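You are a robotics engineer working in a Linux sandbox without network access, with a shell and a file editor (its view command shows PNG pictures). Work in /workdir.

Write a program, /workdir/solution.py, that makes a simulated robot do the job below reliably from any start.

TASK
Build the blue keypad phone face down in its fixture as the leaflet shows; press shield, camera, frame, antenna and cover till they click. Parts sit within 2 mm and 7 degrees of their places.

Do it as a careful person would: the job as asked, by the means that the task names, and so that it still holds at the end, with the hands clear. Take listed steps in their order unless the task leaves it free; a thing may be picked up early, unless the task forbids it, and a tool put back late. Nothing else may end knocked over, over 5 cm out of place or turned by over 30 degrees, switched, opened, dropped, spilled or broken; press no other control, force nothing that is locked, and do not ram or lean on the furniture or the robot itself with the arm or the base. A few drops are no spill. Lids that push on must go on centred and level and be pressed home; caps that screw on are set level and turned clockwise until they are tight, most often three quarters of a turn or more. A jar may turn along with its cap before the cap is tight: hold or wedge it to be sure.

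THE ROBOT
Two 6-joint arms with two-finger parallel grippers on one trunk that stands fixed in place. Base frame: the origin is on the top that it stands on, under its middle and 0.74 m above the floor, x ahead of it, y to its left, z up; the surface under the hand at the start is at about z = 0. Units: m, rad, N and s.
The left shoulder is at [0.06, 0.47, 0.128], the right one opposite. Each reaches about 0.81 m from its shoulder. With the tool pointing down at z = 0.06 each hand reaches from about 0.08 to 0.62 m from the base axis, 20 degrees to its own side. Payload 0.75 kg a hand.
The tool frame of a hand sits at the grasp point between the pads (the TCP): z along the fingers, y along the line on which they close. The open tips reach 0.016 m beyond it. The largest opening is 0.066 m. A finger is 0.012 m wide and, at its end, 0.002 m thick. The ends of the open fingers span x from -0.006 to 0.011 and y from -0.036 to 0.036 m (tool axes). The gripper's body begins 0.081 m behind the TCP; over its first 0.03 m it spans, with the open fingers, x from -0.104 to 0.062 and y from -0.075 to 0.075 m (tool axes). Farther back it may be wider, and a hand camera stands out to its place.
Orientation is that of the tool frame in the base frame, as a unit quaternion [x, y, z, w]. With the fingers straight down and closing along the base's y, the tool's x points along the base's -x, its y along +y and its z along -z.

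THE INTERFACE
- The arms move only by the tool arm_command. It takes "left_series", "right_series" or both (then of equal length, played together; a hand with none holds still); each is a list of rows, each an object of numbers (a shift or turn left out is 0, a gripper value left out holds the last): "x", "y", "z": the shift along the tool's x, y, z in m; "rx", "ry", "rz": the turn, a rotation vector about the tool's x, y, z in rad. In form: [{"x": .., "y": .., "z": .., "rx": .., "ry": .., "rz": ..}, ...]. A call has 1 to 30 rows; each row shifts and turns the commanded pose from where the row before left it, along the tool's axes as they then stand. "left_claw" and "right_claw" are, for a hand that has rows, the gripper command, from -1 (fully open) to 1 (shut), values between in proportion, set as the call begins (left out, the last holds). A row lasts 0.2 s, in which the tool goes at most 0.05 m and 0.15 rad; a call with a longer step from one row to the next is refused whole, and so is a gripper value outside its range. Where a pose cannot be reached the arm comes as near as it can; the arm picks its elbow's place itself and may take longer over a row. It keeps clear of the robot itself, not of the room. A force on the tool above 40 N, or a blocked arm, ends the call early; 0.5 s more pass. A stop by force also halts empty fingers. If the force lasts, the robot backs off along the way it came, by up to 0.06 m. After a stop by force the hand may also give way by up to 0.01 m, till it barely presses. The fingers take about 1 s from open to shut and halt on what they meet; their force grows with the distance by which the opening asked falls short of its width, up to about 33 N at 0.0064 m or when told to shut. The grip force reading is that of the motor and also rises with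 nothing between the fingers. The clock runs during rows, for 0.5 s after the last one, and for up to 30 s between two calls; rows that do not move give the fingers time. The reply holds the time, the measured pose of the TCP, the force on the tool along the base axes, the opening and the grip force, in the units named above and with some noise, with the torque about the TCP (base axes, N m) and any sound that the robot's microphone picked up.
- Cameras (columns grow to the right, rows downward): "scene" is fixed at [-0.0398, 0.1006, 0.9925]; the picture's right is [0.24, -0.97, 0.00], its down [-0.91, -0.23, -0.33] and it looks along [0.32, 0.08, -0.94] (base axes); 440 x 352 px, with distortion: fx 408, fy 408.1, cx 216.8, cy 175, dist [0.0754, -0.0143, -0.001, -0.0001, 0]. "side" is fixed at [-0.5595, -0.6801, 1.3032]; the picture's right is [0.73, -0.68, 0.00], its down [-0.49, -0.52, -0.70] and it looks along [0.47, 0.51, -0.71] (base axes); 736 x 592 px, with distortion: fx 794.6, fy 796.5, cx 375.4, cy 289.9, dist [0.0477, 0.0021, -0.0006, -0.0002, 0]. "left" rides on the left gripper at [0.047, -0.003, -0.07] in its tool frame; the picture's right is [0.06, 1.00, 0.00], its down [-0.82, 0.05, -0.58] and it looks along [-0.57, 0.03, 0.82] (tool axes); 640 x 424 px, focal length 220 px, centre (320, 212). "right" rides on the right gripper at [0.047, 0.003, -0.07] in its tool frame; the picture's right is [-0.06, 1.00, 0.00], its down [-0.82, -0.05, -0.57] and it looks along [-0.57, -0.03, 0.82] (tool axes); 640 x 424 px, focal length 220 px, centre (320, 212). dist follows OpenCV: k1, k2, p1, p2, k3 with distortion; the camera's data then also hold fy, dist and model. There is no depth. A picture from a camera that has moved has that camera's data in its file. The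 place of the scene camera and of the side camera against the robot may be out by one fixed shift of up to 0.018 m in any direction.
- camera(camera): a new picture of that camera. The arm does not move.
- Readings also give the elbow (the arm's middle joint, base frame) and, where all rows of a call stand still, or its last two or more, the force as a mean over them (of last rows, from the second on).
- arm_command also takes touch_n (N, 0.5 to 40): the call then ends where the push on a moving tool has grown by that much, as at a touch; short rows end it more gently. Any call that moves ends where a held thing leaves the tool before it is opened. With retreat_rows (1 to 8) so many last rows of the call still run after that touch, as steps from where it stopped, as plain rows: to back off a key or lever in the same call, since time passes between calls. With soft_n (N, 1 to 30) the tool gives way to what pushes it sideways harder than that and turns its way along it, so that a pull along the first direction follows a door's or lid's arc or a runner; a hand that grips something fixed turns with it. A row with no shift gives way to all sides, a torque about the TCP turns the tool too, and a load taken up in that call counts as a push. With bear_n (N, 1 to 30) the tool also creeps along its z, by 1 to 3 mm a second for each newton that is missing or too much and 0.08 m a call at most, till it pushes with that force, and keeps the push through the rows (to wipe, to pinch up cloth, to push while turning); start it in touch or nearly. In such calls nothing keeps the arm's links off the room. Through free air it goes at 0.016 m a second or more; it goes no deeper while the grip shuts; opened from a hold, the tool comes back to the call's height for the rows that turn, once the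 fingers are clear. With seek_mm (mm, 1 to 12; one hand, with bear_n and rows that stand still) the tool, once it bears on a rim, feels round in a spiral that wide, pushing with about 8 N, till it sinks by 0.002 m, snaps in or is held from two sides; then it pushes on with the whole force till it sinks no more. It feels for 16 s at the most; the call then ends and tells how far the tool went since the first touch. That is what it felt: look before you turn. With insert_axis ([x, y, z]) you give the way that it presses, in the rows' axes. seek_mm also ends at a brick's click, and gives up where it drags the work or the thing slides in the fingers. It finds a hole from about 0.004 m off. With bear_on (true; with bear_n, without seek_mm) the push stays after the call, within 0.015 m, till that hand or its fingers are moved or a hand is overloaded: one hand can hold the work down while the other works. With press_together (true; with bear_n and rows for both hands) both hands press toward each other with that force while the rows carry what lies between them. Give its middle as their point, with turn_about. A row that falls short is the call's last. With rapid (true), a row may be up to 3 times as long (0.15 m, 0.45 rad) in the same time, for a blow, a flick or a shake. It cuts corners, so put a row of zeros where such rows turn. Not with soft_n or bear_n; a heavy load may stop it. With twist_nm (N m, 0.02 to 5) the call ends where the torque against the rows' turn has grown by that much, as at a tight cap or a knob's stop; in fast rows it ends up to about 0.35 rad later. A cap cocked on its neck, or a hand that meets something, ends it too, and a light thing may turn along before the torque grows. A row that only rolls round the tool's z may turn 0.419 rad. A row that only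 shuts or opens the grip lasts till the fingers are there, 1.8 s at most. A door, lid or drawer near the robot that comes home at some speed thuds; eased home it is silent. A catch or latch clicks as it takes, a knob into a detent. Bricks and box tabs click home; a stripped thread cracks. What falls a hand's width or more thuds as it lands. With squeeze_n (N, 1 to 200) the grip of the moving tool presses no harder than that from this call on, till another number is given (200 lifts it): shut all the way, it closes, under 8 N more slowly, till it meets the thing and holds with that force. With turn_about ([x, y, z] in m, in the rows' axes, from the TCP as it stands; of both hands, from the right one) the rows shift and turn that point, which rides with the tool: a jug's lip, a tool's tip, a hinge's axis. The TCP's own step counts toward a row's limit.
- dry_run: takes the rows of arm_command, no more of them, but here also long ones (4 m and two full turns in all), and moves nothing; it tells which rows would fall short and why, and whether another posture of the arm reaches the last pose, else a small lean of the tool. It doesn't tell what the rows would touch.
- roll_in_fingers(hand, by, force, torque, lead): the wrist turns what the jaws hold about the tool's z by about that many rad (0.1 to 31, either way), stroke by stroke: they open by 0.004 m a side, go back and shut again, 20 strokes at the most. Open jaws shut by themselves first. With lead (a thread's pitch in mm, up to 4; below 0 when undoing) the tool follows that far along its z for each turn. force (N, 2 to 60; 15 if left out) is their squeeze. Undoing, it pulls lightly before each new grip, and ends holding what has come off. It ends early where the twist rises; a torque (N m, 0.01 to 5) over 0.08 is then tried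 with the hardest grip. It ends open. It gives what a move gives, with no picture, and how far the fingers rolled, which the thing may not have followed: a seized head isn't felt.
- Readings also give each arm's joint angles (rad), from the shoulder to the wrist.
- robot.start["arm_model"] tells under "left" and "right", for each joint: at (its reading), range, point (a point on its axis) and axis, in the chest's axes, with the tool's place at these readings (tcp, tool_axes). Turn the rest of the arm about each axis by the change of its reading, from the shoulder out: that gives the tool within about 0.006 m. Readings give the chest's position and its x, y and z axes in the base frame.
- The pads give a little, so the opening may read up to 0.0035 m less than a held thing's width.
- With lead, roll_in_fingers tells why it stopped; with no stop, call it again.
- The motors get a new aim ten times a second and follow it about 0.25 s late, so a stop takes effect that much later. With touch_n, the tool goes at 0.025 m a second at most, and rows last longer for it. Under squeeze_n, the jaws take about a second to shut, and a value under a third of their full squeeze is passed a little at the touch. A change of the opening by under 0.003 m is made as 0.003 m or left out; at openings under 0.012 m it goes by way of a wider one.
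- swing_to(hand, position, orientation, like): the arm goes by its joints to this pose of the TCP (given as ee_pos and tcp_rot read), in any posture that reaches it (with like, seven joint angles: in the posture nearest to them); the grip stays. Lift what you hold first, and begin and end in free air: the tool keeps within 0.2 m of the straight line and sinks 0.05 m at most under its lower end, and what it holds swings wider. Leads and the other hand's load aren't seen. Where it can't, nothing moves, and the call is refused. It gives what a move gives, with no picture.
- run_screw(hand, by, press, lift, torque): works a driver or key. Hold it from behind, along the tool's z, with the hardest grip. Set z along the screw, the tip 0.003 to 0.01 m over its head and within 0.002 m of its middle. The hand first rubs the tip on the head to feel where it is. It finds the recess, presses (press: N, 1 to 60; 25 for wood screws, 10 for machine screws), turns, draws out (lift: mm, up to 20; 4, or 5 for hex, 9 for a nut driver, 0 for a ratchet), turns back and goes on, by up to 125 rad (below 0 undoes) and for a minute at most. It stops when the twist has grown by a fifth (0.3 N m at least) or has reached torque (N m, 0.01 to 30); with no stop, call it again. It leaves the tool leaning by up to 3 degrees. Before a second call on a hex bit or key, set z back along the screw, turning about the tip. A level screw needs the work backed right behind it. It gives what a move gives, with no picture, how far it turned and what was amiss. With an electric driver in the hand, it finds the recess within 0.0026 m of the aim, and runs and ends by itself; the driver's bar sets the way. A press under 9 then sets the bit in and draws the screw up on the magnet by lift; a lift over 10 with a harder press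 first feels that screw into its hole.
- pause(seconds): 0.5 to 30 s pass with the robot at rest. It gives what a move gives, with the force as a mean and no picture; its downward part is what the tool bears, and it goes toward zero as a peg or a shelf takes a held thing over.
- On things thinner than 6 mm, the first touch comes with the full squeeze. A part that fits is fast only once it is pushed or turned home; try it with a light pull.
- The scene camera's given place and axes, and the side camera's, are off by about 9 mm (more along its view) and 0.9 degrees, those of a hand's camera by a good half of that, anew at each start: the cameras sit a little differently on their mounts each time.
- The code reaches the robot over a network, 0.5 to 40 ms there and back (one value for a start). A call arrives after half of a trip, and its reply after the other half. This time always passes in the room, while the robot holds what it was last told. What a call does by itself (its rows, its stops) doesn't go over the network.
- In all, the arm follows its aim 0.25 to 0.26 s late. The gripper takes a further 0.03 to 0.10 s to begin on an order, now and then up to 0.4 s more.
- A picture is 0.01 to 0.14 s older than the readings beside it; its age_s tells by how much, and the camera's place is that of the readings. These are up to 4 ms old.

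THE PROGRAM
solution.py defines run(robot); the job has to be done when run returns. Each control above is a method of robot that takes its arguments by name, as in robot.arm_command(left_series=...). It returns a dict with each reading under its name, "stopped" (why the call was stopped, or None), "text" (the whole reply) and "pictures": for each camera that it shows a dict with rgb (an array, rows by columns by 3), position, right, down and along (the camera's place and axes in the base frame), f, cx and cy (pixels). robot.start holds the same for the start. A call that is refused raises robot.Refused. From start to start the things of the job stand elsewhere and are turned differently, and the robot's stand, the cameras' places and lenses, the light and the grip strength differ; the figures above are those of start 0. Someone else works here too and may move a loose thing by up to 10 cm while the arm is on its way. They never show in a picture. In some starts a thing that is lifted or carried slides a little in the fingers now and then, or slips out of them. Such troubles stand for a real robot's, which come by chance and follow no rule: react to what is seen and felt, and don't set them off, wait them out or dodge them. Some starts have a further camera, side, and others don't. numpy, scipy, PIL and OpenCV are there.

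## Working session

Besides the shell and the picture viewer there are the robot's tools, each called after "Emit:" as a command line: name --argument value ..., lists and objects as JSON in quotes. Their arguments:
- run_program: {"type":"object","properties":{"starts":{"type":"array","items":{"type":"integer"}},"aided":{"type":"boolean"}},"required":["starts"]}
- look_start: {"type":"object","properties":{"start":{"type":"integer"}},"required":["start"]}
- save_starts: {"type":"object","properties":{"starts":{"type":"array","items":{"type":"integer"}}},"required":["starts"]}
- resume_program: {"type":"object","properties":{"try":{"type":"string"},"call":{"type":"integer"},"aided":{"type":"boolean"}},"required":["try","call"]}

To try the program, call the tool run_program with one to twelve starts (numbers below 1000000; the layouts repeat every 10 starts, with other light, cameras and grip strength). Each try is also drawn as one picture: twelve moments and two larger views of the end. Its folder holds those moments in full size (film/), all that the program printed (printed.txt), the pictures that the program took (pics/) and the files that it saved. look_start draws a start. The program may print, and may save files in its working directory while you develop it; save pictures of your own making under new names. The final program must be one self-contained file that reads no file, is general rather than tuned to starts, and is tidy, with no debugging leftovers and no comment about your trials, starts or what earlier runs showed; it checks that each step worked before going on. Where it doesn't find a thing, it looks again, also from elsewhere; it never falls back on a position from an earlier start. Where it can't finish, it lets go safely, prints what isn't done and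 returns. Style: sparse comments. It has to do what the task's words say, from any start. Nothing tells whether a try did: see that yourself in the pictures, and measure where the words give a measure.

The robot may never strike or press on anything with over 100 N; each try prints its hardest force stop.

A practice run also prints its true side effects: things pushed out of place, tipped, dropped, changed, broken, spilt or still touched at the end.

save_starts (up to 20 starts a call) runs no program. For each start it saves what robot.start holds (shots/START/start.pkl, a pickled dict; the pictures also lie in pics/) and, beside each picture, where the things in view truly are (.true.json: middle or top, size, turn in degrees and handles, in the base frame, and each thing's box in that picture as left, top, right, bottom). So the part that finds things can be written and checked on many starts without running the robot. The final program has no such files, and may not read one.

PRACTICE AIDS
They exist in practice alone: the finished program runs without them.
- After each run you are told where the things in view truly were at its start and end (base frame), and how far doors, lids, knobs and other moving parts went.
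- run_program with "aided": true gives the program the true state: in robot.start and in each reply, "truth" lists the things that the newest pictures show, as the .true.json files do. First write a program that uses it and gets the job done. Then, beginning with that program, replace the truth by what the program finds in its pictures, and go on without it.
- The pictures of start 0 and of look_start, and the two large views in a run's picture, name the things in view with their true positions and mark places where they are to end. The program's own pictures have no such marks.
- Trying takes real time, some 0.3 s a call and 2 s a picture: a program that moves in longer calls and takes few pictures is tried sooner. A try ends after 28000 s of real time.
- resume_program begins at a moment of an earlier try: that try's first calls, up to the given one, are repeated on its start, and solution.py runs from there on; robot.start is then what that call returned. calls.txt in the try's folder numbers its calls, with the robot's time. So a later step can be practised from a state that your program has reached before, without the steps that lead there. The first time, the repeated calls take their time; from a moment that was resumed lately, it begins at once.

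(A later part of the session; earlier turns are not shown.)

```bash
cd /workdir; cat src/g_task.py
```

```text
# ---------------------------------------------------------------- the job

PARK = {'left': frame(330, 340, 150, -45), 'right': frame(260, -390, 140, 60)}
GOOD = 0.42                                             # share of edges that match when a thing is there
NARROW, WIDE = (5, 3.5, 2.5), (12, 8, 5, 3.5, 2.5)      # how far edges are sought in each round of a fit, pixels
STAGE = frame(*KIT[1].stored)                           # the display's stand, where the right hand passes parts on
TUMBLES = [tilted(*angles) for angles in ((0, 0), (180, 0), (90, 0), (0, 90), (-90, 0), (0, -90))]
PROUD = 0.8                                             # how high a part stands before it has clicked
SEATED, CENTRED = 2.0, 0.7                              # how far a seated part's corners and centred point may seem off


def viewpoint(point, yaw, distance, pitch=0.0, roll=0.0):
    """The fingertips' pose from which the hand camera has the point in plain view."""
    in_view = frame(47 - 0.2 * distance, 0, 0.98 * distance - 70)
    return frame(*point, yaw) @ tilted(pitch, roll) @ DOWN @ inv(in_view) @ TIP


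def overlap(points, width, opening):
    """How deep fingers that close from the opening to the width reach into points given in the tips' frame."""
    x, y, z = points[np.abs(points[:, 1]) > width / 2 - 0.5].T
    return (z - np.maximum(np.maximum((np.abs(x) - 7) / 0.3, (np.abs(y) - opening / 2 - 2) / 0.42), 0)).max()


class Part(Body):
    def __init__(self, world, kind, board):
        super().__init__(world, board, frame(*kind.stored), (0.3, 0.3, 0.1, 0.1, 0.1, 0.5), Shape(kind.model))
        self.kind, self.width, self.placed = kind, 0.0, False
        self.half, self.middle = np.r_[self.shape.half, self.shape.top / 2], frame(z=self.shape.top / 2)
        self.rests = [frame(z=np.abs(turn[2, :3]) @ self.half) @ turn @ inv(self.middle) for turn in TUMBLES]
        self.cloud = moved(self.middle, np.mgrid[-2:3, -2:3, -2:3].reshape(3, -1).T * self.half / 2.2)
        self.chunky = self.half[2] > self.half[:2].min() / 4

    def loosen_by(self, *sigma, axes=np.eye(4)):
        self.loosen(sigma, np.diag([1, 1, 1, 1, 1, self.kind.turns > 0]) @ adjoint(axes))

    def rest(self):
        """The part's pose over a point on the ground if it lay flat on the side that is now lowest."""
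        return min(self.rests, key=lambda rest: lean(self.pose() @ inv(rest)))

    def upright(self):
        return self.rest() is self.rests[0]

    def lying(self):
        ground = self.pose() @ inv(self.rest())
        return self.pose() if lean(ground) > 4 else frame(*ground[:3, 3], heading(ground)) @ self.rest()

    def heights(self, pose):
        return moved(pose, self.shape.corners)[:, 2]

    def width_at(self, tips):
        x, y, z = moved(inv(tips), self.shape.surface if self.upright() else self.shape.corners).T
        return np.ptp(y[(np.abs(x) < 5) & (z > 0.5) if self.upright() else z > -1])

    def certainty(self, pictures):
        """How surely the pictures just fitted show the part; colours count for more where there are few edges."""
        edges, alike = self.seen / len(pictures), np.mean([likeness(picture, self) for picture in pictures])
        return self.match * edges / (edges + 6) * ((edges + 400 * alike) / (edges + 400)) ** 2

    def lies_at(self, pose):
        off, point = inv(pose) @ self.pose(), self.kind.centred
        corners = np.c_[rect(0, 0, *2 * self.shape.half), np.full(4, self.shape.top / 2)]
        if point and np.abs(moved(off, point) - point)[:2].max() > CENTRED:
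            return False
        return norm(moved(off, corners) - corners, axis=1).max() < SEATED


@dataclass
class Grasp:
    arm: Arm
    pose: np.ndarray    # of the fingertips on the part
    width: float
    opening: float
    holder: Body        # where the part can go in this grasp
    seat: np.ndarray
    floor: float        # the tips' lowest z in the holder


class Job:
    def __init__(self, robot):
        self.world = world = World()
        self.left, self.right = Arm(robot, world, 'left'), Arm(robot, world, 'right')
        lying = (50, 50, 1.5, 0.15, 0.15, 30)
        self.fixture = Body(world, None, frame(z=7.5), lying, Shape(fixture_model()))
        self.boards = {name: Body(world, None, frame(z=6), lying, Shape(stands_model(name))) for name in BOARDS}
        self.parts = {kind.name: Part(world, kind, self.boards[kind.board]) for kind in KIT}
        self.solids = [self.fixture, *self.boards.values(), *self.parts.values()]
        self.found, self.covered = {self.left.tool, self.right.tool}, set()

    def seat_of(self, part):
        """The holder, and the pose in it at which the part comes to rest when let go."""
        return self.parts.get(part.kind.holder, self.fixture), raised(frame(*part.kind.seat), PROUD * bool(part.kind.press))

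    def home(self, part):
        holder, seat = self.seat_of(part)
        return holder.pose() @ seat

    def take_turn(self, arm):
        other = self.right if arm is self.left else self.left
        if norm(other.tips()[:2, 3] - PARK[other.name][:2, 3]) > 30:
            other.travel(PARK[other.name])

    # ------------------------------------------------------------ looking

    def located(self, body):
        return body in self.found or body.parent is not None and self.located(body.parent)

    def in_view(self, picture):
        return [body for body in self.solids if body not in self.covered and self.located(body)
                and picture.shows(body) and norm(picture.seen_pose(body)[:3, 3]) < 240 + 4 * body.shape.radius]

    def update(self, picture, reaches=NARROW):
        picture.arm.assume(picture.reading)
        bodies = self.in_view(picture)
        for part in self.parts.values():
            part.match, part.seen = 0.0, 0
        if bodies:
            fit(picture, bodies, reaches)

    def agree(self, pictures, part, reaches=NARROW):
        """Fits the pictures; notes on the part how well it matches in all of them."""
        matched = seen = 0
        for picture in pictures:
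            self.update(picture, reaches)
            matched, seen = matched + part.match * part.seen, seen + part.seen
        part.match, part.seen = matched / (seen + 2), seen
        return part.match

    def refit(self, pictures, part, slip):
        """Fits the pictures with the part free to have shifted by about slip."""
        part.loosen_by(*slip)
        self.agree(pictures, part, WIDE[:-1])
        return self.agree(pictures, part, WIDE[-1:])

    def views(self, point, distance, angles, turn=0):
        """Pictures of a point, one for each pitch and roll from which a hand can look at it."""
        point = np.array([np.clip(point[0], 150, 455), *point[1:]])
        arms, pictures = (self.left, self.right) if point[1] > -30 else (self.right, self.left), []
        for pitch, roll in angles:
            options = ((arm, viewpoint(point, turn - 70 * arm.side, distance, pitch + more, roll))
                       for more in (0, 18) for arm in arms)
            arm, pose = next((option for option in options if option[0].reaches(option[1])), (None, None))
            if arm:
                self.take_turn(arm)
                with suppress(Trouble):
                    arm.travel(pose)
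                    if arm.opening < 55:
                        arm.grip(66)
                    pictures.append(arm.picture())
        return pictures

    def side_views(self, part, angles=((0, -18), (0, 18))):
        return self.views(moved(part.pose(), (0, 0, part.half[2])), 118 + 0.7 * part.shape.radius, angles)

    def discover(self, picture, body, middle):
        """Searches the table round a point for the fixture or a stocked board."""
        shape = next((Shape(stocked_model(name)) for name in BOARDS if self.boards[name] is body), body.shape)
        group = [solid for solid in self.solids if body in (solid, solid.parent)]
        level, arm = body.state[2, 3], picture.arm
        arm.assume(picture.reading)
        errors = (0,) if arm.camera.doubt(None)[2] < 4 else (-14, 0, 14)
        options = sorted((c for error in errors for c in candidates(picture, frame(*middle, level + error), shape, 190, 180, 2)),
                         key=lambda c: -c[0])

        def trial(_, pose):
            body.put(None, raised(pose, level - pose[2, 3]), body.sigma)
            self.world.measure(body.against(arm.camera)[:3], (0, 0, pose[2, 3] - level), (2, 2, 7))
            self.world.measure(body.against(arm.camera)[5:], [0], [0.04])
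            fit(picture, group, (10, 7, 5, 3.5, 2.5))
            return sum(member.match * member.seen for member in group) / (sum(member.seen for member in group) + 25)

        before = self.world.snapshot()
        if self.world.best(trial, options[:3]) > GOOD:
            self.found.add(body)
        else:
            self.world.restore(before)
        return body in self.found

    def survey(self, arm, body, spots, yaw):
        for spot in spots:
            arm.travel(viewpoint((*spot, 0), yaw, 290), 150)
            if self.discover(arm.picture(), body, spot):
                return
        raise Trouble('the fixture or a parts board was not found')

    def calibrate(self, arm, target, yaw):
        """Views from several sides tell the errors of the arm's readings and of its camera's place."""
        pictures, doubts = [], self.world.P.copy()
        views = [(0, 210, 0, 0, 66), (45, 170, 12, 0, 66), (25, 140, -20, 18, 45), (-45, 150, -15, -5, 25), (-25, 135, 18, -18, 66)]
        for turn, distance, pitch, roll, opening in views:
            pose = viewpoint(target, yaw + turn, distance, pitch, roll)
            if arm.reaches(pose):
                arm.grip(opening)
                arm.travel(pose)
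                picture = arm.picture()
                self.update(picture, (20, 13, 8, 5, 3.5, 2.5) if len(pictures) < 3 else (10, 7, 4, 2.5))
                pictures.append(picture)
        self.world.P = doubts
        for picture in pictures:
            self.update(picture)
        for picture in pictures:
            fit(picture, [arm.tool], (10, 6, 4, 2.5), finger_edges)
        return pictures

    def begin(self):
        left, right, fixture, small = self.left, self.right, self.fixture, self.boards['small']
        right.travel(PARK['right'], 200)
        self.survey(left, fixture, [(310, 170), (310, 60), (310, 290), (430, 170), (220, 170)], -90)
        pictures = self.calibrate(left, fixture.pose()[:3, 3], -90)
        if sum(picture.redness(fixture, (81, 0, 0)) - picture.redness(fixture, (-81, 0, 0)) for picture in pictures) < 0:
            fixture.turn(180)
        self.survey(left, self.boards['large'], [(350, 390), (350, 290), (350, 490)], -90)
        self.take_turn(right)
        self.survey(right, small, [(280, -70), (280, -170), (200, 0), (380, -70)], 90)
        self.calibrate(right, small.pose()[:3, 3] - (20, 20, 0), 75)

    # ------------------------------------------------------------ finding a part that was moved or has fallen

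    def relief(self, part):
        """A function that gives the height of what lies at given points, the part left out."""
        points = [moved(body.pose(), body.shape.surface) for body in self.solids if body is not part]
        points += [moved(self.boards[name].pose(), np.mgrid[-w:w, -h:h, :1].reshape(3, -1).T / 2) for name, (w, h) in BOARDS.items()]
        points, heights = np.vstack(points), np.zeros((2600, 2600), np.float32)
        cells = lambda points: tuple(np.clip(np.int32(2 * points[:, :2] + 1300.5), 0, 2599).T)
        np.maximum.at(heights, cells(points), np.float32(points[:, 2]))
        heights = cv2.morphologyEx(heights, cv2.MORPH_CLOSE, np.ones((3, 3), np.uint8))
        return lambda points: heights[cells(points)]

    def suppose(self, part, pose, pictures, relief):
        """Fits the pictures with the part lying near the pose, and level unless the ground is uneven there."""
        uneven = np.ptp(relief(moved(pose, part.cloud))) > 0.8
        self.covered.discard(part)
        part.put(None, pose, np.zeros(6))
        part.loosen_by(3, 3, *((4, 9, 9) if uneven else (1.5, 0.7, 0.7)), 8, axes=inv(part.rest()))
        return self.agree(pictures, part, (8, 5, 4, 2.5))

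    def sightings(self, part, picture, middle, span, relief):
        """Poses in which the part may lie, to account for edges that no known thing explains; each with its score."""
        self.covered.add(part)
        self.update(picture)
        picture.explained = cv2.dilate(picture.matched, np.ones((4, 4), np.uint8))
        turns, eye = part.kind.turns, picture.arm.camera.pose()[:3, 3]
        rests = [(part.rests[0], turns and 180 / turns, 6)]
        if part.chunky:
            rests += [(part.rests[1], turns and 180 / turns, 2), (part.rests[2], 90, 3)]
            rests += [(part.rests[3], 90, 2)] * bool(turns == 2 and part.half[2] > part.half[1] / 5)
        before, results = self.world.snapshot(), []
        for rest, turn, count in rests:
            for _, pose in candidates(picture, frame(*middle, 8), part.shape, span, turn, count, rest):
                ray = (pose @ part.middle)[:3, 3] - eye
                for level in np.arange(30, -0.5, -0.5):
                    lowered = frame(*ray * (level - 8) / ray[2]) @ pose
                    if np.percentile(relief(moved(lowered, part.cloud)), 70) > level - 0.3:
                        break
                self.suppose(part, lowered, [picture], relief)
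                results.append((part.certainty([picture]) * (1 if part.upright() else 0.8), part.pose()))
                self.world.restore(before)
        self.covered.add(part)
        return results

    def inspect(self, part, pose, relief):
        """Looks closely from three sides at a place; tells whether the part is there, and notes how it lies."""
        middle = (pose @ part.middle)[:3, 3]
        pictures = self.views(middle, 118 + 0.7 * part.shape.radius, ((20, 0), (0, -26), (0, 26)))
        seen = [sighting for picture in pictures for sighting in self.sightings(part, picture, middle[:2], 20, relief)]
        poses = [pose] + [pose for _, pose in sorted(seen, key=lambda sighting: -sighting[0])[:6]]

        def trial(pose, flip=np.eye(4)):
            self.suppose(part, pose @ part.middle @ flip @ inv(part.middle), pictures, relief)
            return (self.agree(pictures, part, NARROW[1:]) - 0.4) * part.seen

        self.world.best(trial, zip(poses))
        self.world.best(trial, product([part.pose()], TUMBLES[:1 + part.chunky]))
        if len(pictures) > 1 and self.agree(pictures, part) > 0.55 and part.certainty(pictures) > 0.25:
            return True
        self.covered.add(part)
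        return False

    def seek(self, part):
        """Looks round the part's last known place, then ever farther off, and inspects the likeliest sightings."""
        last, relief = part.pose()[:2, 3], self.relief(part)
        part.attach(None)
        self.found.add(part)
        self.covered.add(part)
        spots = sorted(product(range(150, 460, 100), range(-260, 500, 125)), key=lambda spot: norm(spot - last))
        seen, tried = [], []
        for n, spot in enumerate([last, last] + spots):
            for picture in self.views((*spot, 7), 165 + part.shape.radius, [(0, 0)], (0, 65, -30)[n % 3]):
                seen += self.sightings(part, picture, spot, 150, relief)
            for score, pose in sorted(seen, key=lambda sighting: -sighting[0]):
                if score > max(0.35 - 0.04 * n, 0.12) and all(norm(pose[:2, 3] - place) > 15 for place in tried):
                    tried.append(pose[:2, 3])
                    if self.inspect(part, pose, relief):
                        return
        raise Trouble(f'the {part.kind.name} was not found')

    # ------------------------------------------------------------ handling

    def surroundings(self, part):
        """Points on whatever lies round the part and under it."""
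        reach = part.shape.half.min() + 40
        points = np.mgrid[-reach:reach:0.7, -reach:reach:0.7].reshape(2, -1).T + part.pose()[:2, 3]
        return np.c_[points, np.maximum(self.relief(part)(points), min(3, part.heights(part.pose()).min()))]

    def grasps(self, part):
        """Ways to take the part to its seat, or to the stage to be taken anew, each with a cost."""
        kind, lying, stage = part.kind, part.lying(), self.boards['small']
        grips, arms = kind.grips, [self.left]
        if kind.board == 'small':
            grips = grips + [(0, grips[0][1], turn, None) for turn in ((90,) if kind.turns else (90, 45, -45))]
            arms += [self.right] * bool(norm((stage.pose() @ STAGE - lying)[:2, 3]) > 25)
        for (rank, pitch), arm, (x, height, yaw, floor) in product(enumerate((0, 7, -12, 14, -24, 21)), arms, grips):
            direct, rise = arm is self.left and floor is not None, 4 * abs(np.sin(np.radians(pitch)))
            holder, seat = self.seat_of(part) if direct else (stage, STAGE)
            pose = min((frame(x * direct, 0, height + rise, yaw + flip) @ tilted(pitch) for flip in (0, 180)),
                       key=lambda pose: max(abs(arm.joints_for(end @ pose)[5]) for end in (lying, holder.pose() @ seat)))
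            cost = rank + 0.5 * (arm is self.right) + 3 * (floor is None) + abs(x - grips[0][0]) / 22
            yield cost, Grasp(arm, pose, part.width_at(frame(x * direct, 0, height, yaw)), 0, holder, seat, floor + rise if direct else 0)

    def rightings(self, part):
        """Ways to take a part that has tumbled and to let it go over the stage, turned toward upright."""
        rest, stage = part.rest(), self.boards['small']
        height = max(np.abs(rest[2, :3]) @ part.half - 2.5, 1)
        for arm, yaw, x, pitch, bearing in product((self.left, self.right), (0, 90, 180, 270), (0, -4, 4), (-33, 35, -18, 18, 0), (0, 90, 180, 270)):
            level = inv(rest) @ frame(0, 0, height, yaw) @ frame(x)
            pose = level @ frame(z=4.5 * abs(np.sin(np.radians(pitch)))) @ tilted(pitch)
            end = max((0, 44, -36), key=lambda end: (tilted(end) @ inv(pose))[2, 2] - abs(end) / 1000)
            seat = frame(yaw=bearing) @ tilted(end) @ inv(pose)
            seat = STAGE @ frame(*-(seat @ part.middle)[:2, 3], -part.heights(seat).min()) @ seat
            strain = sum(norm(arm.joints_for(place @ pose)[3:] - (0, 1.3, 0)) for place in (part.lying(), stage.pose() @ seat))
            cost = -6 * seat[2, 2] + (yaw % 180 > 0) + abs(x) / 4 + abs(pitch) / 50 + strain / 4
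            yield cost, Grasp(arm, pose, part.width_at(level), 0, stage, seat, STAGE[2, 3] + 0.5 + abs(end) / 12)

    def choose(self, part):
        """The cheapest grasp that an arm can reach with room for its fingers."""
        lying, around, options = part.lying(), self.surroundings(part), []
        for cost, grasp in self.grasps(part) if part.upright() else self.rightings(part):
            tips, up = lying @ grasp.pose, grasp.pose[:3, 2]
            for spare in (10, 5) if grasp.width < 61 else ():
                opening = min(grasp.width + spare, 66)
                depth = max(overlap(moved(inv(tips), around), grasp.width, opening), 0)
                lift = min(depth, 2, part.heights(inv(grasp.pose)).max() - 1.2)
                options.append((cost + 2 / spare + 4 * max(depth - 0.3, 0), replace(grasp, pose=frame(*lift * up) @ grasp.pose, opening=opening)))
        for _, grasp in sorted(options, key=lambda option: option[0]):
            if grasp.arm.reaches(lying @ grasp.pose) and (part.upright() or grasp.arm.reaches(grasp.holder.pose() @ grasp.seat @ grasp.pose)):
                return grasp
        raise Trouble(f'the {part.kind.name} is out of reach')

    def watch(self, arm):
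        """Sees whether the held part has sunk or shifted between the pads; it has if that matches clearly better."""
        part, pictures = arm.held, [arm.picture()]

        def trial(sunk, along, up, tilt, margin, reaches):
            part.state = inv(arm.tool.pose()) @ raised(part.pose(), -sunk)
            part.loosen_by(along, 0.05, up, 0.1, tilt, 0.1, axes=inv(part.state) @ TIP)
            return self.agree(pictures, part, reaches) - margin * (0.03 + 1 / np.sqrt(part.seen + 1))

        self.world.best(trial, [(0, 0.1, 0.1, 0.2, 0, NARROW), (2.8, 0.25, 1, 2, 0.25, NARROW), (0, 1.5, 1.5, 2.5, 1, WIDE)])

    def pick(self, part, grasp, least):
        arm = grasp.arm
        over = lambda height: raised(part.lying() @ grasp.pose, height)
        clear = part.heights(part.lying()).max() - over(0)[2, 3] + 3

        def look():
            if self.agree([arm.picture()], part) < 1.5 * least:
                raise Mishap(f'the {part.kind.name} is no longer under the fingers')

        self.take_turn(arm)
        arm.grip(grasp.opening)
        arm.travel(over(max(clear + 20, 42 - over(0)[2, 3])))
        part.loosen_by(0.7, 0.7, 0.05, 0.1, 0.1, 1, axes=inv(part.rest()))
        pictures = [arm.picture()]
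        self.agree(pictures, part, WIDE)
        if part.certainty(pictures) < least:
            raise Mishap(f'the {part.kind.name} is not where it was')
        if not arm.approach(lambda: over(0), clear + 2, look, (grasp.opening - grasp.width) / 10 + 0.4, 0.45):
            arm.go(raised(arm.tips(), -0.3))
        arm.grip(0)
        part.width = arm.opening + 0.7
        if abs(part.width - grasp.width) > 2:
            arm.grip(min(max(part.width, grasp.width) + 4, 66))
            raise Mishap(f'the fingers did not close on the {part.kind.name}')
        arm.assume(arm.reading)
        part.loosen_by(0.7, 2, 0.25, 0.7, 0.4, 5, axes=grasp.pose)
        part.attach(arm.tool)
        H = adjoint(inv(grasp.pose)) @ part.against(arm.tool)
        self.world.measure(H[[1, 5]], untwist(inv(grasp.pose) @ inv(part.state) @ TIP)[[1, 5]], [0.25, 0.01])
        arm.held = part
        self.agree([arm.picture()], part)
        arm.go(raised(arm.tips(), 20), step=8)

    def place(self, grasp):
        """Lowers the held part onto its seat, or till the tips are at their floor, and lets it go."""
        arm, part, holder, seat = grasp.arm, grasp.arm.held, grasp.holder, grasp.seat
        tolerance = 1.5 if holder is self.boards['small'] else 0.75
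        over = lambda height: raised(holder.pose() @ seat, height) @ inv(part.state) @ TIP
        goal = lambda: over(max(grasp.floor - (seat @ inv(part.state) @ TIP)[2, 3], 0))
        arm.travel(over(20), 42)
        self.watch(arm)
        arm.approach(goal, 5, lambda: self.watch(arm), tolerance, 0.3 + tolerance)
        arm.held = None
        arm.grip(part.width + 2.6)
        part.put(holder, seat, np.zeros(6))
        part.loosen_by(*(tolerance * np.array([0.5, 0.5, 0.2, 0.3, 0.3, 1.5])))
        arm.go(raised(arm.tips(), 22), step=6)

    def seated(self, part, margin):
        """Looks from two sides; the part sits in its seat unless a pose well off it matches better by the margin."""
        pictures = self.side_views(part)
        part.put(*self.seat_of(part), np.zeros(6))
        before = self.world.snapshot()
        loose = self.refit(pictures, part, (2, 2, 1.5, *np.full(3, 1 + 60 / part.shape.radius)))
        astray, shifted = not part.lies_at(self.home(part)), self.world.snapshot()
        self.world.restore(before)
        part.loosen_by(0.3, 0.3, 0.2, 0.3, 0.3, 1)
        if loose > self.agree(pictures, part) + margin and astray:
            self.world.restore(shifted)
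            self.agree(pictures, part, WIDE[-1:])
        if part.match < GOOD or part.certainty(pictures) < 0.12:
            raise Mishap(f'the {part.kind.name} is not in its seat')
        return part.lies_at(self.home(part))

    def touch(self, part, x, y):
        """Sets the shut fingertips down on the part; gives their pose on it."""
        arm, points = self.left, part.shape.surface
        spot = frame(x, y, points[(np.abs(points[:, :2] - (x, y)) < (5, 2)).all(1), 2].max())
        over = lambda height: frame(*(part.pose() @ spot)[:3, 3] + (0, 0, height), heading(part.pose()))
        self.take_turn(arm)
        arm.grip(0)
        arm.travel(over(16))
        arm.approach(lambda: over(0), 5, lambda: self.update(arm.picture()), 1.2, 2)
        return over(0)

    def nudge(self, part):
        """Drags a part that rides on its guides to its seat, aiming beyond it as the soft arm stays behind."""
        arm, home = self.left, self.home(part)
        tips = self.touch(part, 0, 0)
        way = (home - part.pose())[:2, 3]
        goal = frame(*tips[:2, 3] + way * (1 + 3 / max(norm(way), 0.6)), tips[2, 3] - 1, heading(home))
        arm.push(6)
        arm.go(goal, step=1, force=6)
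        arm.go(raised(goal, 4), raised(goal, 22), step=8)
        part.put(*self.seat_of(part), np.zeros(6))
        part.loosen_by(1, 1, 0.5, 1, 1, 2)

    def press(self, part):
        """Presses ever harder with the shut fingers till the part clicks."""
        arm = self.left
        for point in (part.kind.press * 2)[:3]:
            tips = self.touch(part, *point)
            for force in (8, 14, 20, 26, 32):
                if self.clicked() or not arm.push(force) or arm.tips()[2, 3] < tips[2, 3] - 4:
                    break
            arm.go(tips, raised(tips, 22), step=8)
            if self.clicked():
                return True
        return False

    def clicked(self):
        return self.left.clicks > 0

    def carry(self, part, least):
        grasp, tumbled = self.choose(part), not part.upright()
        self.pick(part, grasp, least)
        self.left.clicks = 0
        self.place(grasp)
        if tumbled:
            self.seek(part)

    def install(self, part):
        part.placed, self.left.clicks, nudges, least = False, 0, 0, 0.2
        for _ in range(14):
            off = six(inv(self.home(part)) @ part.pose())
            if part.kind.holder in self.parts:
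                holder = self.parts[part.kind.holder]
                holder.loosen_by(*holder.kind.play * np.array([1, 1, 0, 0, 0, 0.7]))
            try:
                if part.kind.press and self.clicked():
                    part.put(self.seat_of(part)[0], frame(*part.kind.seat), np.zeros(6))
                    part.loosen_by(0.3, 0.3, 0.3, 0.2, 0.2, 0.3)
                    part.placed = True
                elif part.lies_at(self.home(part)):
                    if self.seated(part, -0.05 if nudges < 2 else 0.06):
                        part.placed = not part.kind.press
                        if part.kind.press and not self.press(part):
                            self.carry(part, least)
                elif norm(off[:2]) < 5 and norm(off[3:]) < 35 and nudges < 3 and not part.kind.centred:
                    nudges += 1
                    self.nudge(part)
                else:
                    nudges = 0
                    self.carry(part, least)
            except Mishap as mishap:
                print(f'{mishap}: looking for it')
                self.left.held = self.right.held = None
                self.seek(part)
                least = 0.1
            if part.placed:
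                return
        raise Trouble(f'the {part.kind.name} could not be seated')

    def build(self):
        for part in self.parts.values():
            under = [self.parts[name] for name in part.kind.hides]
            for other in under:
                if not other.kind.press:
                    self.install(other)
            self.install(part)
            self.covered.update(under)

    def withdraw(self):
        """Sets down what a hand still holds, and takes both hands clear."""
        for arm in (self.left, self.right):
            if arm.held:
                height, arm.held = arm.held.pose()[2, 3], None
                arm.send([dict(z=0.002)] * max(int(height / 2), 1), touch_n=6)
                arm.grip(66)
            arm.travel(PARK[arm.name])
            arm.grip(66)


def run(robot):
    job = Job(robot)
    try:
        job.begin()
        job.build()
    except Exception as trouble:
        print(f'Stopped: {trouble}.')
    try:
        job.withdraw()
    except (Trouble, robot.Refused) as trouble:
        print(f'The hands could not be taken clear: {trouble}.')
    missing = [name for name, part in job.parts.items() if not part.placed]
    print('Not fitted: ' + ', '.join(missing) + '.' if missing else 'The phone is built.')
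```

```bash
cd /workdir; cat src/a_geometry.py src/b_world.py src/f_arm.py
```

```text
"""Builds the keypad phone in its fixture. Lengths are in mm; a part's x axis points to the phone's top."""
from contextlib import suppress
from dataclasses import dataclass, replace
from functools import cached_property
from itertools import product

import cv2
import numpy as np
from numpy.linalg import inv, norm
from scipy.linalg import block_diag
from scipy.spatial.transform import Rotation


# ---------------------------------------------------------------- geometry

def twist(v):
    T = np.eye(4)
    T[:3, :3] = cv2.Rodrigues(np.array(v[3:], float))[0]
    T[:3, 3] = v[:3]
    return T


def untwist(T):
    return np.r_[T[:3, 3], Rotation.from_matrix(T[:3, :3]).as_rotvec()]


def frame(x=0.0, y=0.0, z=0.0, yaw=0.0):
    return twist((x, y, z, 0, 0, np.radians(yaw)))


def tilted(pitch, roll=0.0):
    return twist((0, 0, 0, 0, -np.radians(pitch), 0)) @ twist((0, 0, 0, np.radians(roll), 0, 0))


DOWN = np.diag([-1.0, 1, -1, 1])
DEGREES = np.r_[1, 1, 1, [np.pi / 180] * 3]


def six(T):
    return untwist(T) / DEGREES


def moved(T, points):
    return np.asarray(points, float) @ T[:3, :3].T + T[:3, 3]


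def heading(T):
    return np.degrees(np.arctan2(T[1, 0], T[0, 0]))


def wrapped(angle, period=360):
    return (angle + period / 2) % period - period / 2


def lean(T):
    return np.degrees(np.arccos(np.clip(T[2, 2], -1, 1)))


def adjoint(T):
    A = np.zeros((6, 6))
    A[:3, :3] = A[3:, 3:] = T[:3, :3]
    A[:3, 3:] = np.cross(T[:3, 3], T[:3, :3].T).T
    return A


def forward(side, q):
    """The tool's pose and the joints' screws; side is 1 for the left arm and -1 for the right."""
    roll, bend = np.array([0.0, 0, -side]), np.array([0.0, 1, 0])
    links = [(0, 0, roll), (0, 0, bend), (60, 300, bend), (0, 300, roll), (0, 0, bend), (0, 0, roll)]
    T, screws = frame(60, 470 * side, 128.2), []
    for (x, z, axis), angle in zip(links, q):
        T = T @ twist((x, 0, z, *(axis * angle)))
        axis = T[:3, :3] @ axis
        screws.append(np.r_[np.cross(T[:3, 3], axis), axis])
    return T @ frame(z=199.7), np.array(screws).T


def inverse(side, T):
    """Joint angles for a tool pose, or for the nearest one where it lies out of reach."""
    x, y, z = T[:3, 3] - 199.7 * T[:3, 2] - (60, 470 * side, 128.2)
    upper, kink = np.hypot(300, 60), np.arctan2(60, 300)
    elbow = np.arccos(np.clip((x * x + y * y + z * z - upper ** 2 - 300 ** 2) / (600 * upper), -1, 1))
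    shoulder = np.arctan2(np.hypot(x, y), z) - np.arctan2(300 * np.sin(elbow), upper + 300 * np.cos(elbow))
    waist = np.arctan2(y, x)
    M = (frame(yaw=np.degrees(waist)) @ twist((0, 0, 0, 0, shoulder + elbow, 0)))[:3, :3].T @ T[:3, :3]
    return np.array([-side * waist, shoulder - kink, elbow + kink, -side * np.arctan2(M[1, 2], M[0, 2]),
                     np.arccos(min(M[2, 2], 1)), -side * np.arctan2(M[2, 1], -M[2, 0])])


# ---------------------------------------------------------------- what is known, as one Kalman filter

class World:
    def __init__(self):
        self.bodies, self.P = [], np.zeros((0, 0))

    def shift(self, step):
        for body in self.bodies:
            body.shift(step[body.slot])

    def snapshot(self):
        return [(body.parent, body.state.copy()) for body in self.bodies], self.P.copy()

    def restore(self, snapshot):
        for body, (parent, state) in zip(self.bodies, snapshot[0]):
            body.parent, body.state = parent, state.copy()
        self.P = snapshot[1].copy()

    def best(self, trial, options):
        """Runs the trial on each option from the same knowledge, keeps the outcome that scores best and gives its score."""
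        before, results = self.snapshot(), []
        for option in options:
            self.restore(before)
            results.append((trial(*option), self.snapshot()))
        score, outcome = max(results, key=lambda result: result[0], default=(0, before))
        self.restore(outcome)
        return score

    def measure(self, H, surprise, sigma):
        gain = self.P @ H.T @ inv(H @ self.P @ H.T + np.diag(np.square(sigma)))
        self.P = self.P - gain @ H @ self.P
        self.shift(gain @ surprise)


class Body:
    """A pose in its parent's frame, uncertain by sigma (mm and degrees along its own axes)."""

    def __init__(self, world, parent, state, sigma, shape=None):
        self.world, self.parent, self.state, self.shape, self.sigma = world, parent, state, shape, sigma
        self.slot = slice(len(world.P), len(world.P) + 6)
        self.match, self.seen = 0.0, 0
        world.bodies.append(self)
        world.P = block_diag(world.P, np.zeros((6, 6)))
        self.loosen(sigma)

    def local(self):
        return self.state, adjoint(self.state)

    def shift(self, step):
        self.state = self.state @ twist(step)

    def pose(self):
        return self.parent.pose() @ self.local()[0] if self.parent else self.local()[0]

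    def screws(self):
        if self.parent:
            J, above = self.parent.screws(), adjoint(self.parent.pose())
        else:
            J, above = np.zeros((6, len(self.world.P))), np.eye(6)
        J[:, self.slot] = above @ self.local()[1]
        return J

    def against(self, other):
        """How the filter's state moves this body against another, along its own axes."""
        return adjoint(inv(self.pose())) @ (self.screws() - (other.screws() if other else 0))

    def doubt(self, other):
        G = self.against(other)
        return np.sqrt(np.maximum(np.diag(G @ self.world.P @ G.T), 0)) / DEGREES

    def loosen(self, sigma, axes=np.eye(6)):
        spread = axes * DEGREES * sigma
        self.world.P[self.slot, self.slot] += spread @ spread.T

    def put(self, parent, state, sigma):
        self.parent, self.state = parent, state
        self.world.P[self.slot] = self.world.P[:, self.slot] = 0
        self.loosen(sigma)

    def attach(self, parent):
        F = np.eye(len(self.world.P))
        F[self.slot] = self.against(parent)
        self.world.P = F @ self.world.P @ F.T
        self.parent, self.state = parent, inv(parent.pose()) @ self.pose() if parent else self.pose()

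    def turn(self, yaw):
        F = np.eye(len(self.world.P))
        F[self.slot, self.slot] = adjoint(frame(yaw=-yaw))
        self.state, self.world.P = self.state @ frame(yaw=yaw), F @ self.world.P @ F.T

    def fade(self, keep):
        self.state = twist(keep * untwist(self.state))
        self.world.P[self.slot] *= keep
        self.world.P[:, self.slot] *= keep
        self.loosen(np.sqrt(1 - keep ** 2) * np.array(self.sigma))


class Linkage(Body):
    """An arm at its joint readings; its state is the errors of those readings."""

    def __init__(self, world, base, side):
        super().__init__(world, base, np.zeros(6), (0.005, 0.015, 0.015, 1.5, 2.5, 4))
        self.side, self.readings, self.cached = side, np.zeros(6), (None, None)

    def local(self):
        q = self.readings + self.state
        if not np.array_equal(q, self.cached[0]):
            self.cached = q, forward(self.side, q)
        return self.cached[1]

    def shift(self, step):
        self.state = self.state + step



# ---------------------------------------------------------------- arms

TIP = frame(3.5, 0, 15.8) @ DOWN                        # between the fingertips, z up along the fingers
PLAY = np.array([4, 10.5, 8, 4, 2, 5]) / 1000           # how far friction holds each joint back, rad
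STIFFNESS = np.array([43, 265, 227, 10.4, 37, 10.4]) * 1000
LOWEST, HIGHEST = np.array([-3, -1.2, 0.62, -3, 0.2, -2.95]), np.array([3, 1.2, 3.05, 3, 2.15, 2.95])


class Trouble(Exception):
    pass


class Mishap(Trouble):
    """A part is not where it should be, and has to be looked for."""


def raised(T, height):
    return frame(z=height) @ T


def between(A, B, step, turn):
    v = untwist(inv(A) @ B)
    n = int(np.ceil(max(norm(v[:3]) / step, norm(v[3:]) / turn, 1e-6)))
    return [A @ twist(v * k / n) for k in range(1, n + 1)]


def row(A, B):
    v = untwist(inv(A) @ B)
    return dict(zip(('x', 'y', 'z', 'rx', 'ry', 'rz'), map(float, np.r_[v[:3] / 1000, v[3:]])))


class Arm(Limb):
    """Moves the fingertips to true poses, allowing for the readings' errors and the joints' sag and play."""

    def __init__(self, robot, world, name):
        super().__init__(world, name, robot.start)
        self.robot, self.held, self.clicks = robot, None, 0
        self.sag, self.trend = np.array([0, -9, 0, 8, -1, 0]) / 1000, np.zeros(6)
        self.rebase()

    def rebase(self):
        self.command, self.aim = self.reading, inverse(self.side, self.reading)

    def tips(self):
        self.assume(self.reading)
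        return self.tool.pose() @ TIP

    def outward(self, T):
        return T[:2, 3] - (60, 470 * self.side)

    def joints_for(self, tips):
        T = inv(self.base.pose()) @ tips @ inv(self.wrist.state @ self.tool.state @ TIP)
        return inverse(self.side, T) - self.linkage.state

    def reaches(self, tips):
        if not all(((LOWEST < q) & (q < HIGHEST)).all() for q in map(self.joints_for, (tips, raised(tips, 25)))):
            return False
        away = min(self.outward(tips), tips[:2, 3], key=norm)
        if norm(away) > 260:
            return True
        out, near = (forward(self.side, self.joints_for(frame(*away * share) @ tips) + self.sag)[0] for share in (0.3, -0.035))
        reply = self.robot.dry_run(**{self.name + '_series': [row(self.command, out), row(out, near)]})
        return 'fall short' not in reply['text']

    def rows_through(self, path, load=0.0):
        rows = []
        for q in path:
            self.trend = np.where(np.abs(q - self.aim) > 3e-4, np.sign(q - self.aim), self.trend)
            self.aim = q
            lead = self.sag + PLAY * self.trend + load
            lead[1] += max(norm(self.outward(forward(self.side, q)[0])) - 400, 0) * (2.5 * self.trend[1] - 5) / 1e5
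            for T in between(self.command, forward(self.side, q + lead)[0], 49, 0.148):
                rows.append(row(self.command, T))
                self.command = T
        return rows

    def listen(self, reply):
        self.clicks += 'snap' in reply['text'] or 'click' in reply['text']

    def send(self, rows, **options):
        """Plays the rows; tells whether all of them ran."""
        for first in range(0, len(rows), 30):
            origin = self.reading[:2, 3]
            reply = self.robot.arm_command(**{self.name + '_series': rows[first:first + 30]}, **options)
            self.note(reply)
            self.force = np.array(reply.get(self.name + '_mean force', reply[self.name + '_force']))
            self.listen(reply)
            stopped = reply['stopped'] or 'out of reach' in reply['text']
            if stopped:
                self.rebase()
            if self.held and (self.opening < self.held.width - 3 or 'left the tool' in reply['text']):
                back = origin - self.reading[:2, 3]
                self.held.put(None, frame(*back * 65 / max(norm(back), 65)) @ self.held.pose(), np.zeros(6))
                raise Mishap(f'the {self.held.kind.name} slipped out of the fingers')
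            if stopped:
                return False
        return True

    def load(self, force):
        """How far the soft joints must be aimed beyond their place for the tips to press straight down."""
        T, screws = forward(self.side, self.aim)
        down = np.array([0, 0, -force])
        return screws.T @ np.r_[down, np.cross((T @ TIP)[:3, 3], down)] / STIFFNESS

    def go(self, *goals, step=35, force=0):
        path = [self.aim]
        for end in map(self.joints_for, goals):
            if abs(end[5] - path[-1][5]) > 1.5:
                path += [np.r_[path[-1][:5], roll] for roll in np.linspace(path[-1][5], end[5], 5)[1:]]
            line = between(forward(self.side, path[-1])[0], forward(self.side, end)[0], step, min(0.02 + step / 200, 0.11))
            path += [inverse(self.side, T) for T in line]
        return self.send(self.rows_through(path[1:], self.load(force)) + [{}])

    def push(self, force):
        load = self.load(force)
        self.trend = np.sign(load) * (np.abs(load) > 1e-3)
        return self.send(self.rows_through([self.aim], load) + [{}] * 3)

    def learn(self, gain):
        self.sag += gain * np.clip(self.aim - inverse(self.side, self.reading), -0.015, 0.015)

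    def travel(self, goal, height=55):
        """Up, across and down; higher if something stops the arm."""
        for extra in (0, 25, 60):
            here = self.tips()
            level = max(height + extra, min(here[2, 3], goal[2, 3]))
            if norm(goal[:2, 3] - here[:2, 3]) < 15 and not extra:
                level = min(here[2, 3], goal[2, 3])
            if self.go(*(raised(T, level - T[2, 3]) for T in (here, goal) if T[2, 3] < level - 1), goal):
                return self.learn(0.5)
        raise Trouble(f'the {self.name} arm was stopped on its way')

    def miss(self, goal, sideways, upward):
        """How far the tips are from the goal, as a share of the tolerances."""
        off = six(inv(goal) @ self.tips())
        return max(norm(off[:2]) / sideways, abs(off[2]) / upward, norm(off[3:]) / (0.4 + sideways / 2))

    def swung(self, goal, rise):
        """A pose on the way down to the goal; the way swings, so that each joint keeps turning in one direction."""
        reach = norm(self.outward(goal))
        out, T = np.r_[self.outward(goal), 0] / reach, raised(goal, rise)
        swing = np.interp(reach, (460, 570), (0.27, 0.1)) * np.cross((0, 0, 1), out) + 0.2 * out
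        T[:3, :3] = cv2.Rodrigues(np.radians(swing * rise))[0] @ T[:3, :3]
        return T

    def approach(self, goal, low, look, sideways, upward):
        """Comes down onto goal() in steps that correct the aim, with a look from low above it; False if the tips are blocked."""
        for n in range(5):
            self.go(raised(goal(), low + 11), self.swung(goal(), low + 11), self.swung(goal(), low + 5), step=3)
            self.learn(0.9)
            self.go(self.swung(goal(), low), step=3)
            self.learn(0.65)
            look()
            if n < 3 and self.miss(self.swung(goal(), low), sideways + 0.8, upward + 1) > 1:
                continue
            deeper = 0.3
            for _ in range(3):
                free, high = self.go(self.swung(goal(), -deeper), step=2.6), self.tips()[2, 3] - goal()[2, 3]
                if not free or self.force[2] > 9 and high > 1:
                    return False
                if high < upward:
                    break
                deeper += min(high, 1.5)
            if self.miss(goal(), sideways, upward + 0.6) < 1 + n / 6:
                break
        return True

    def grip(self, opening):
        self.send([{}], squeeze_n=14, **{self.name + '_claw': float(np.clip(1 - opening / 33, -1, 1))})

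    def picture(self):
        reply = self.robot.camera(camera=self.name)
        self.listen(reply)
        self.assume(self.reading)
        return Picture(reply['pictures'][self.name], self)
```

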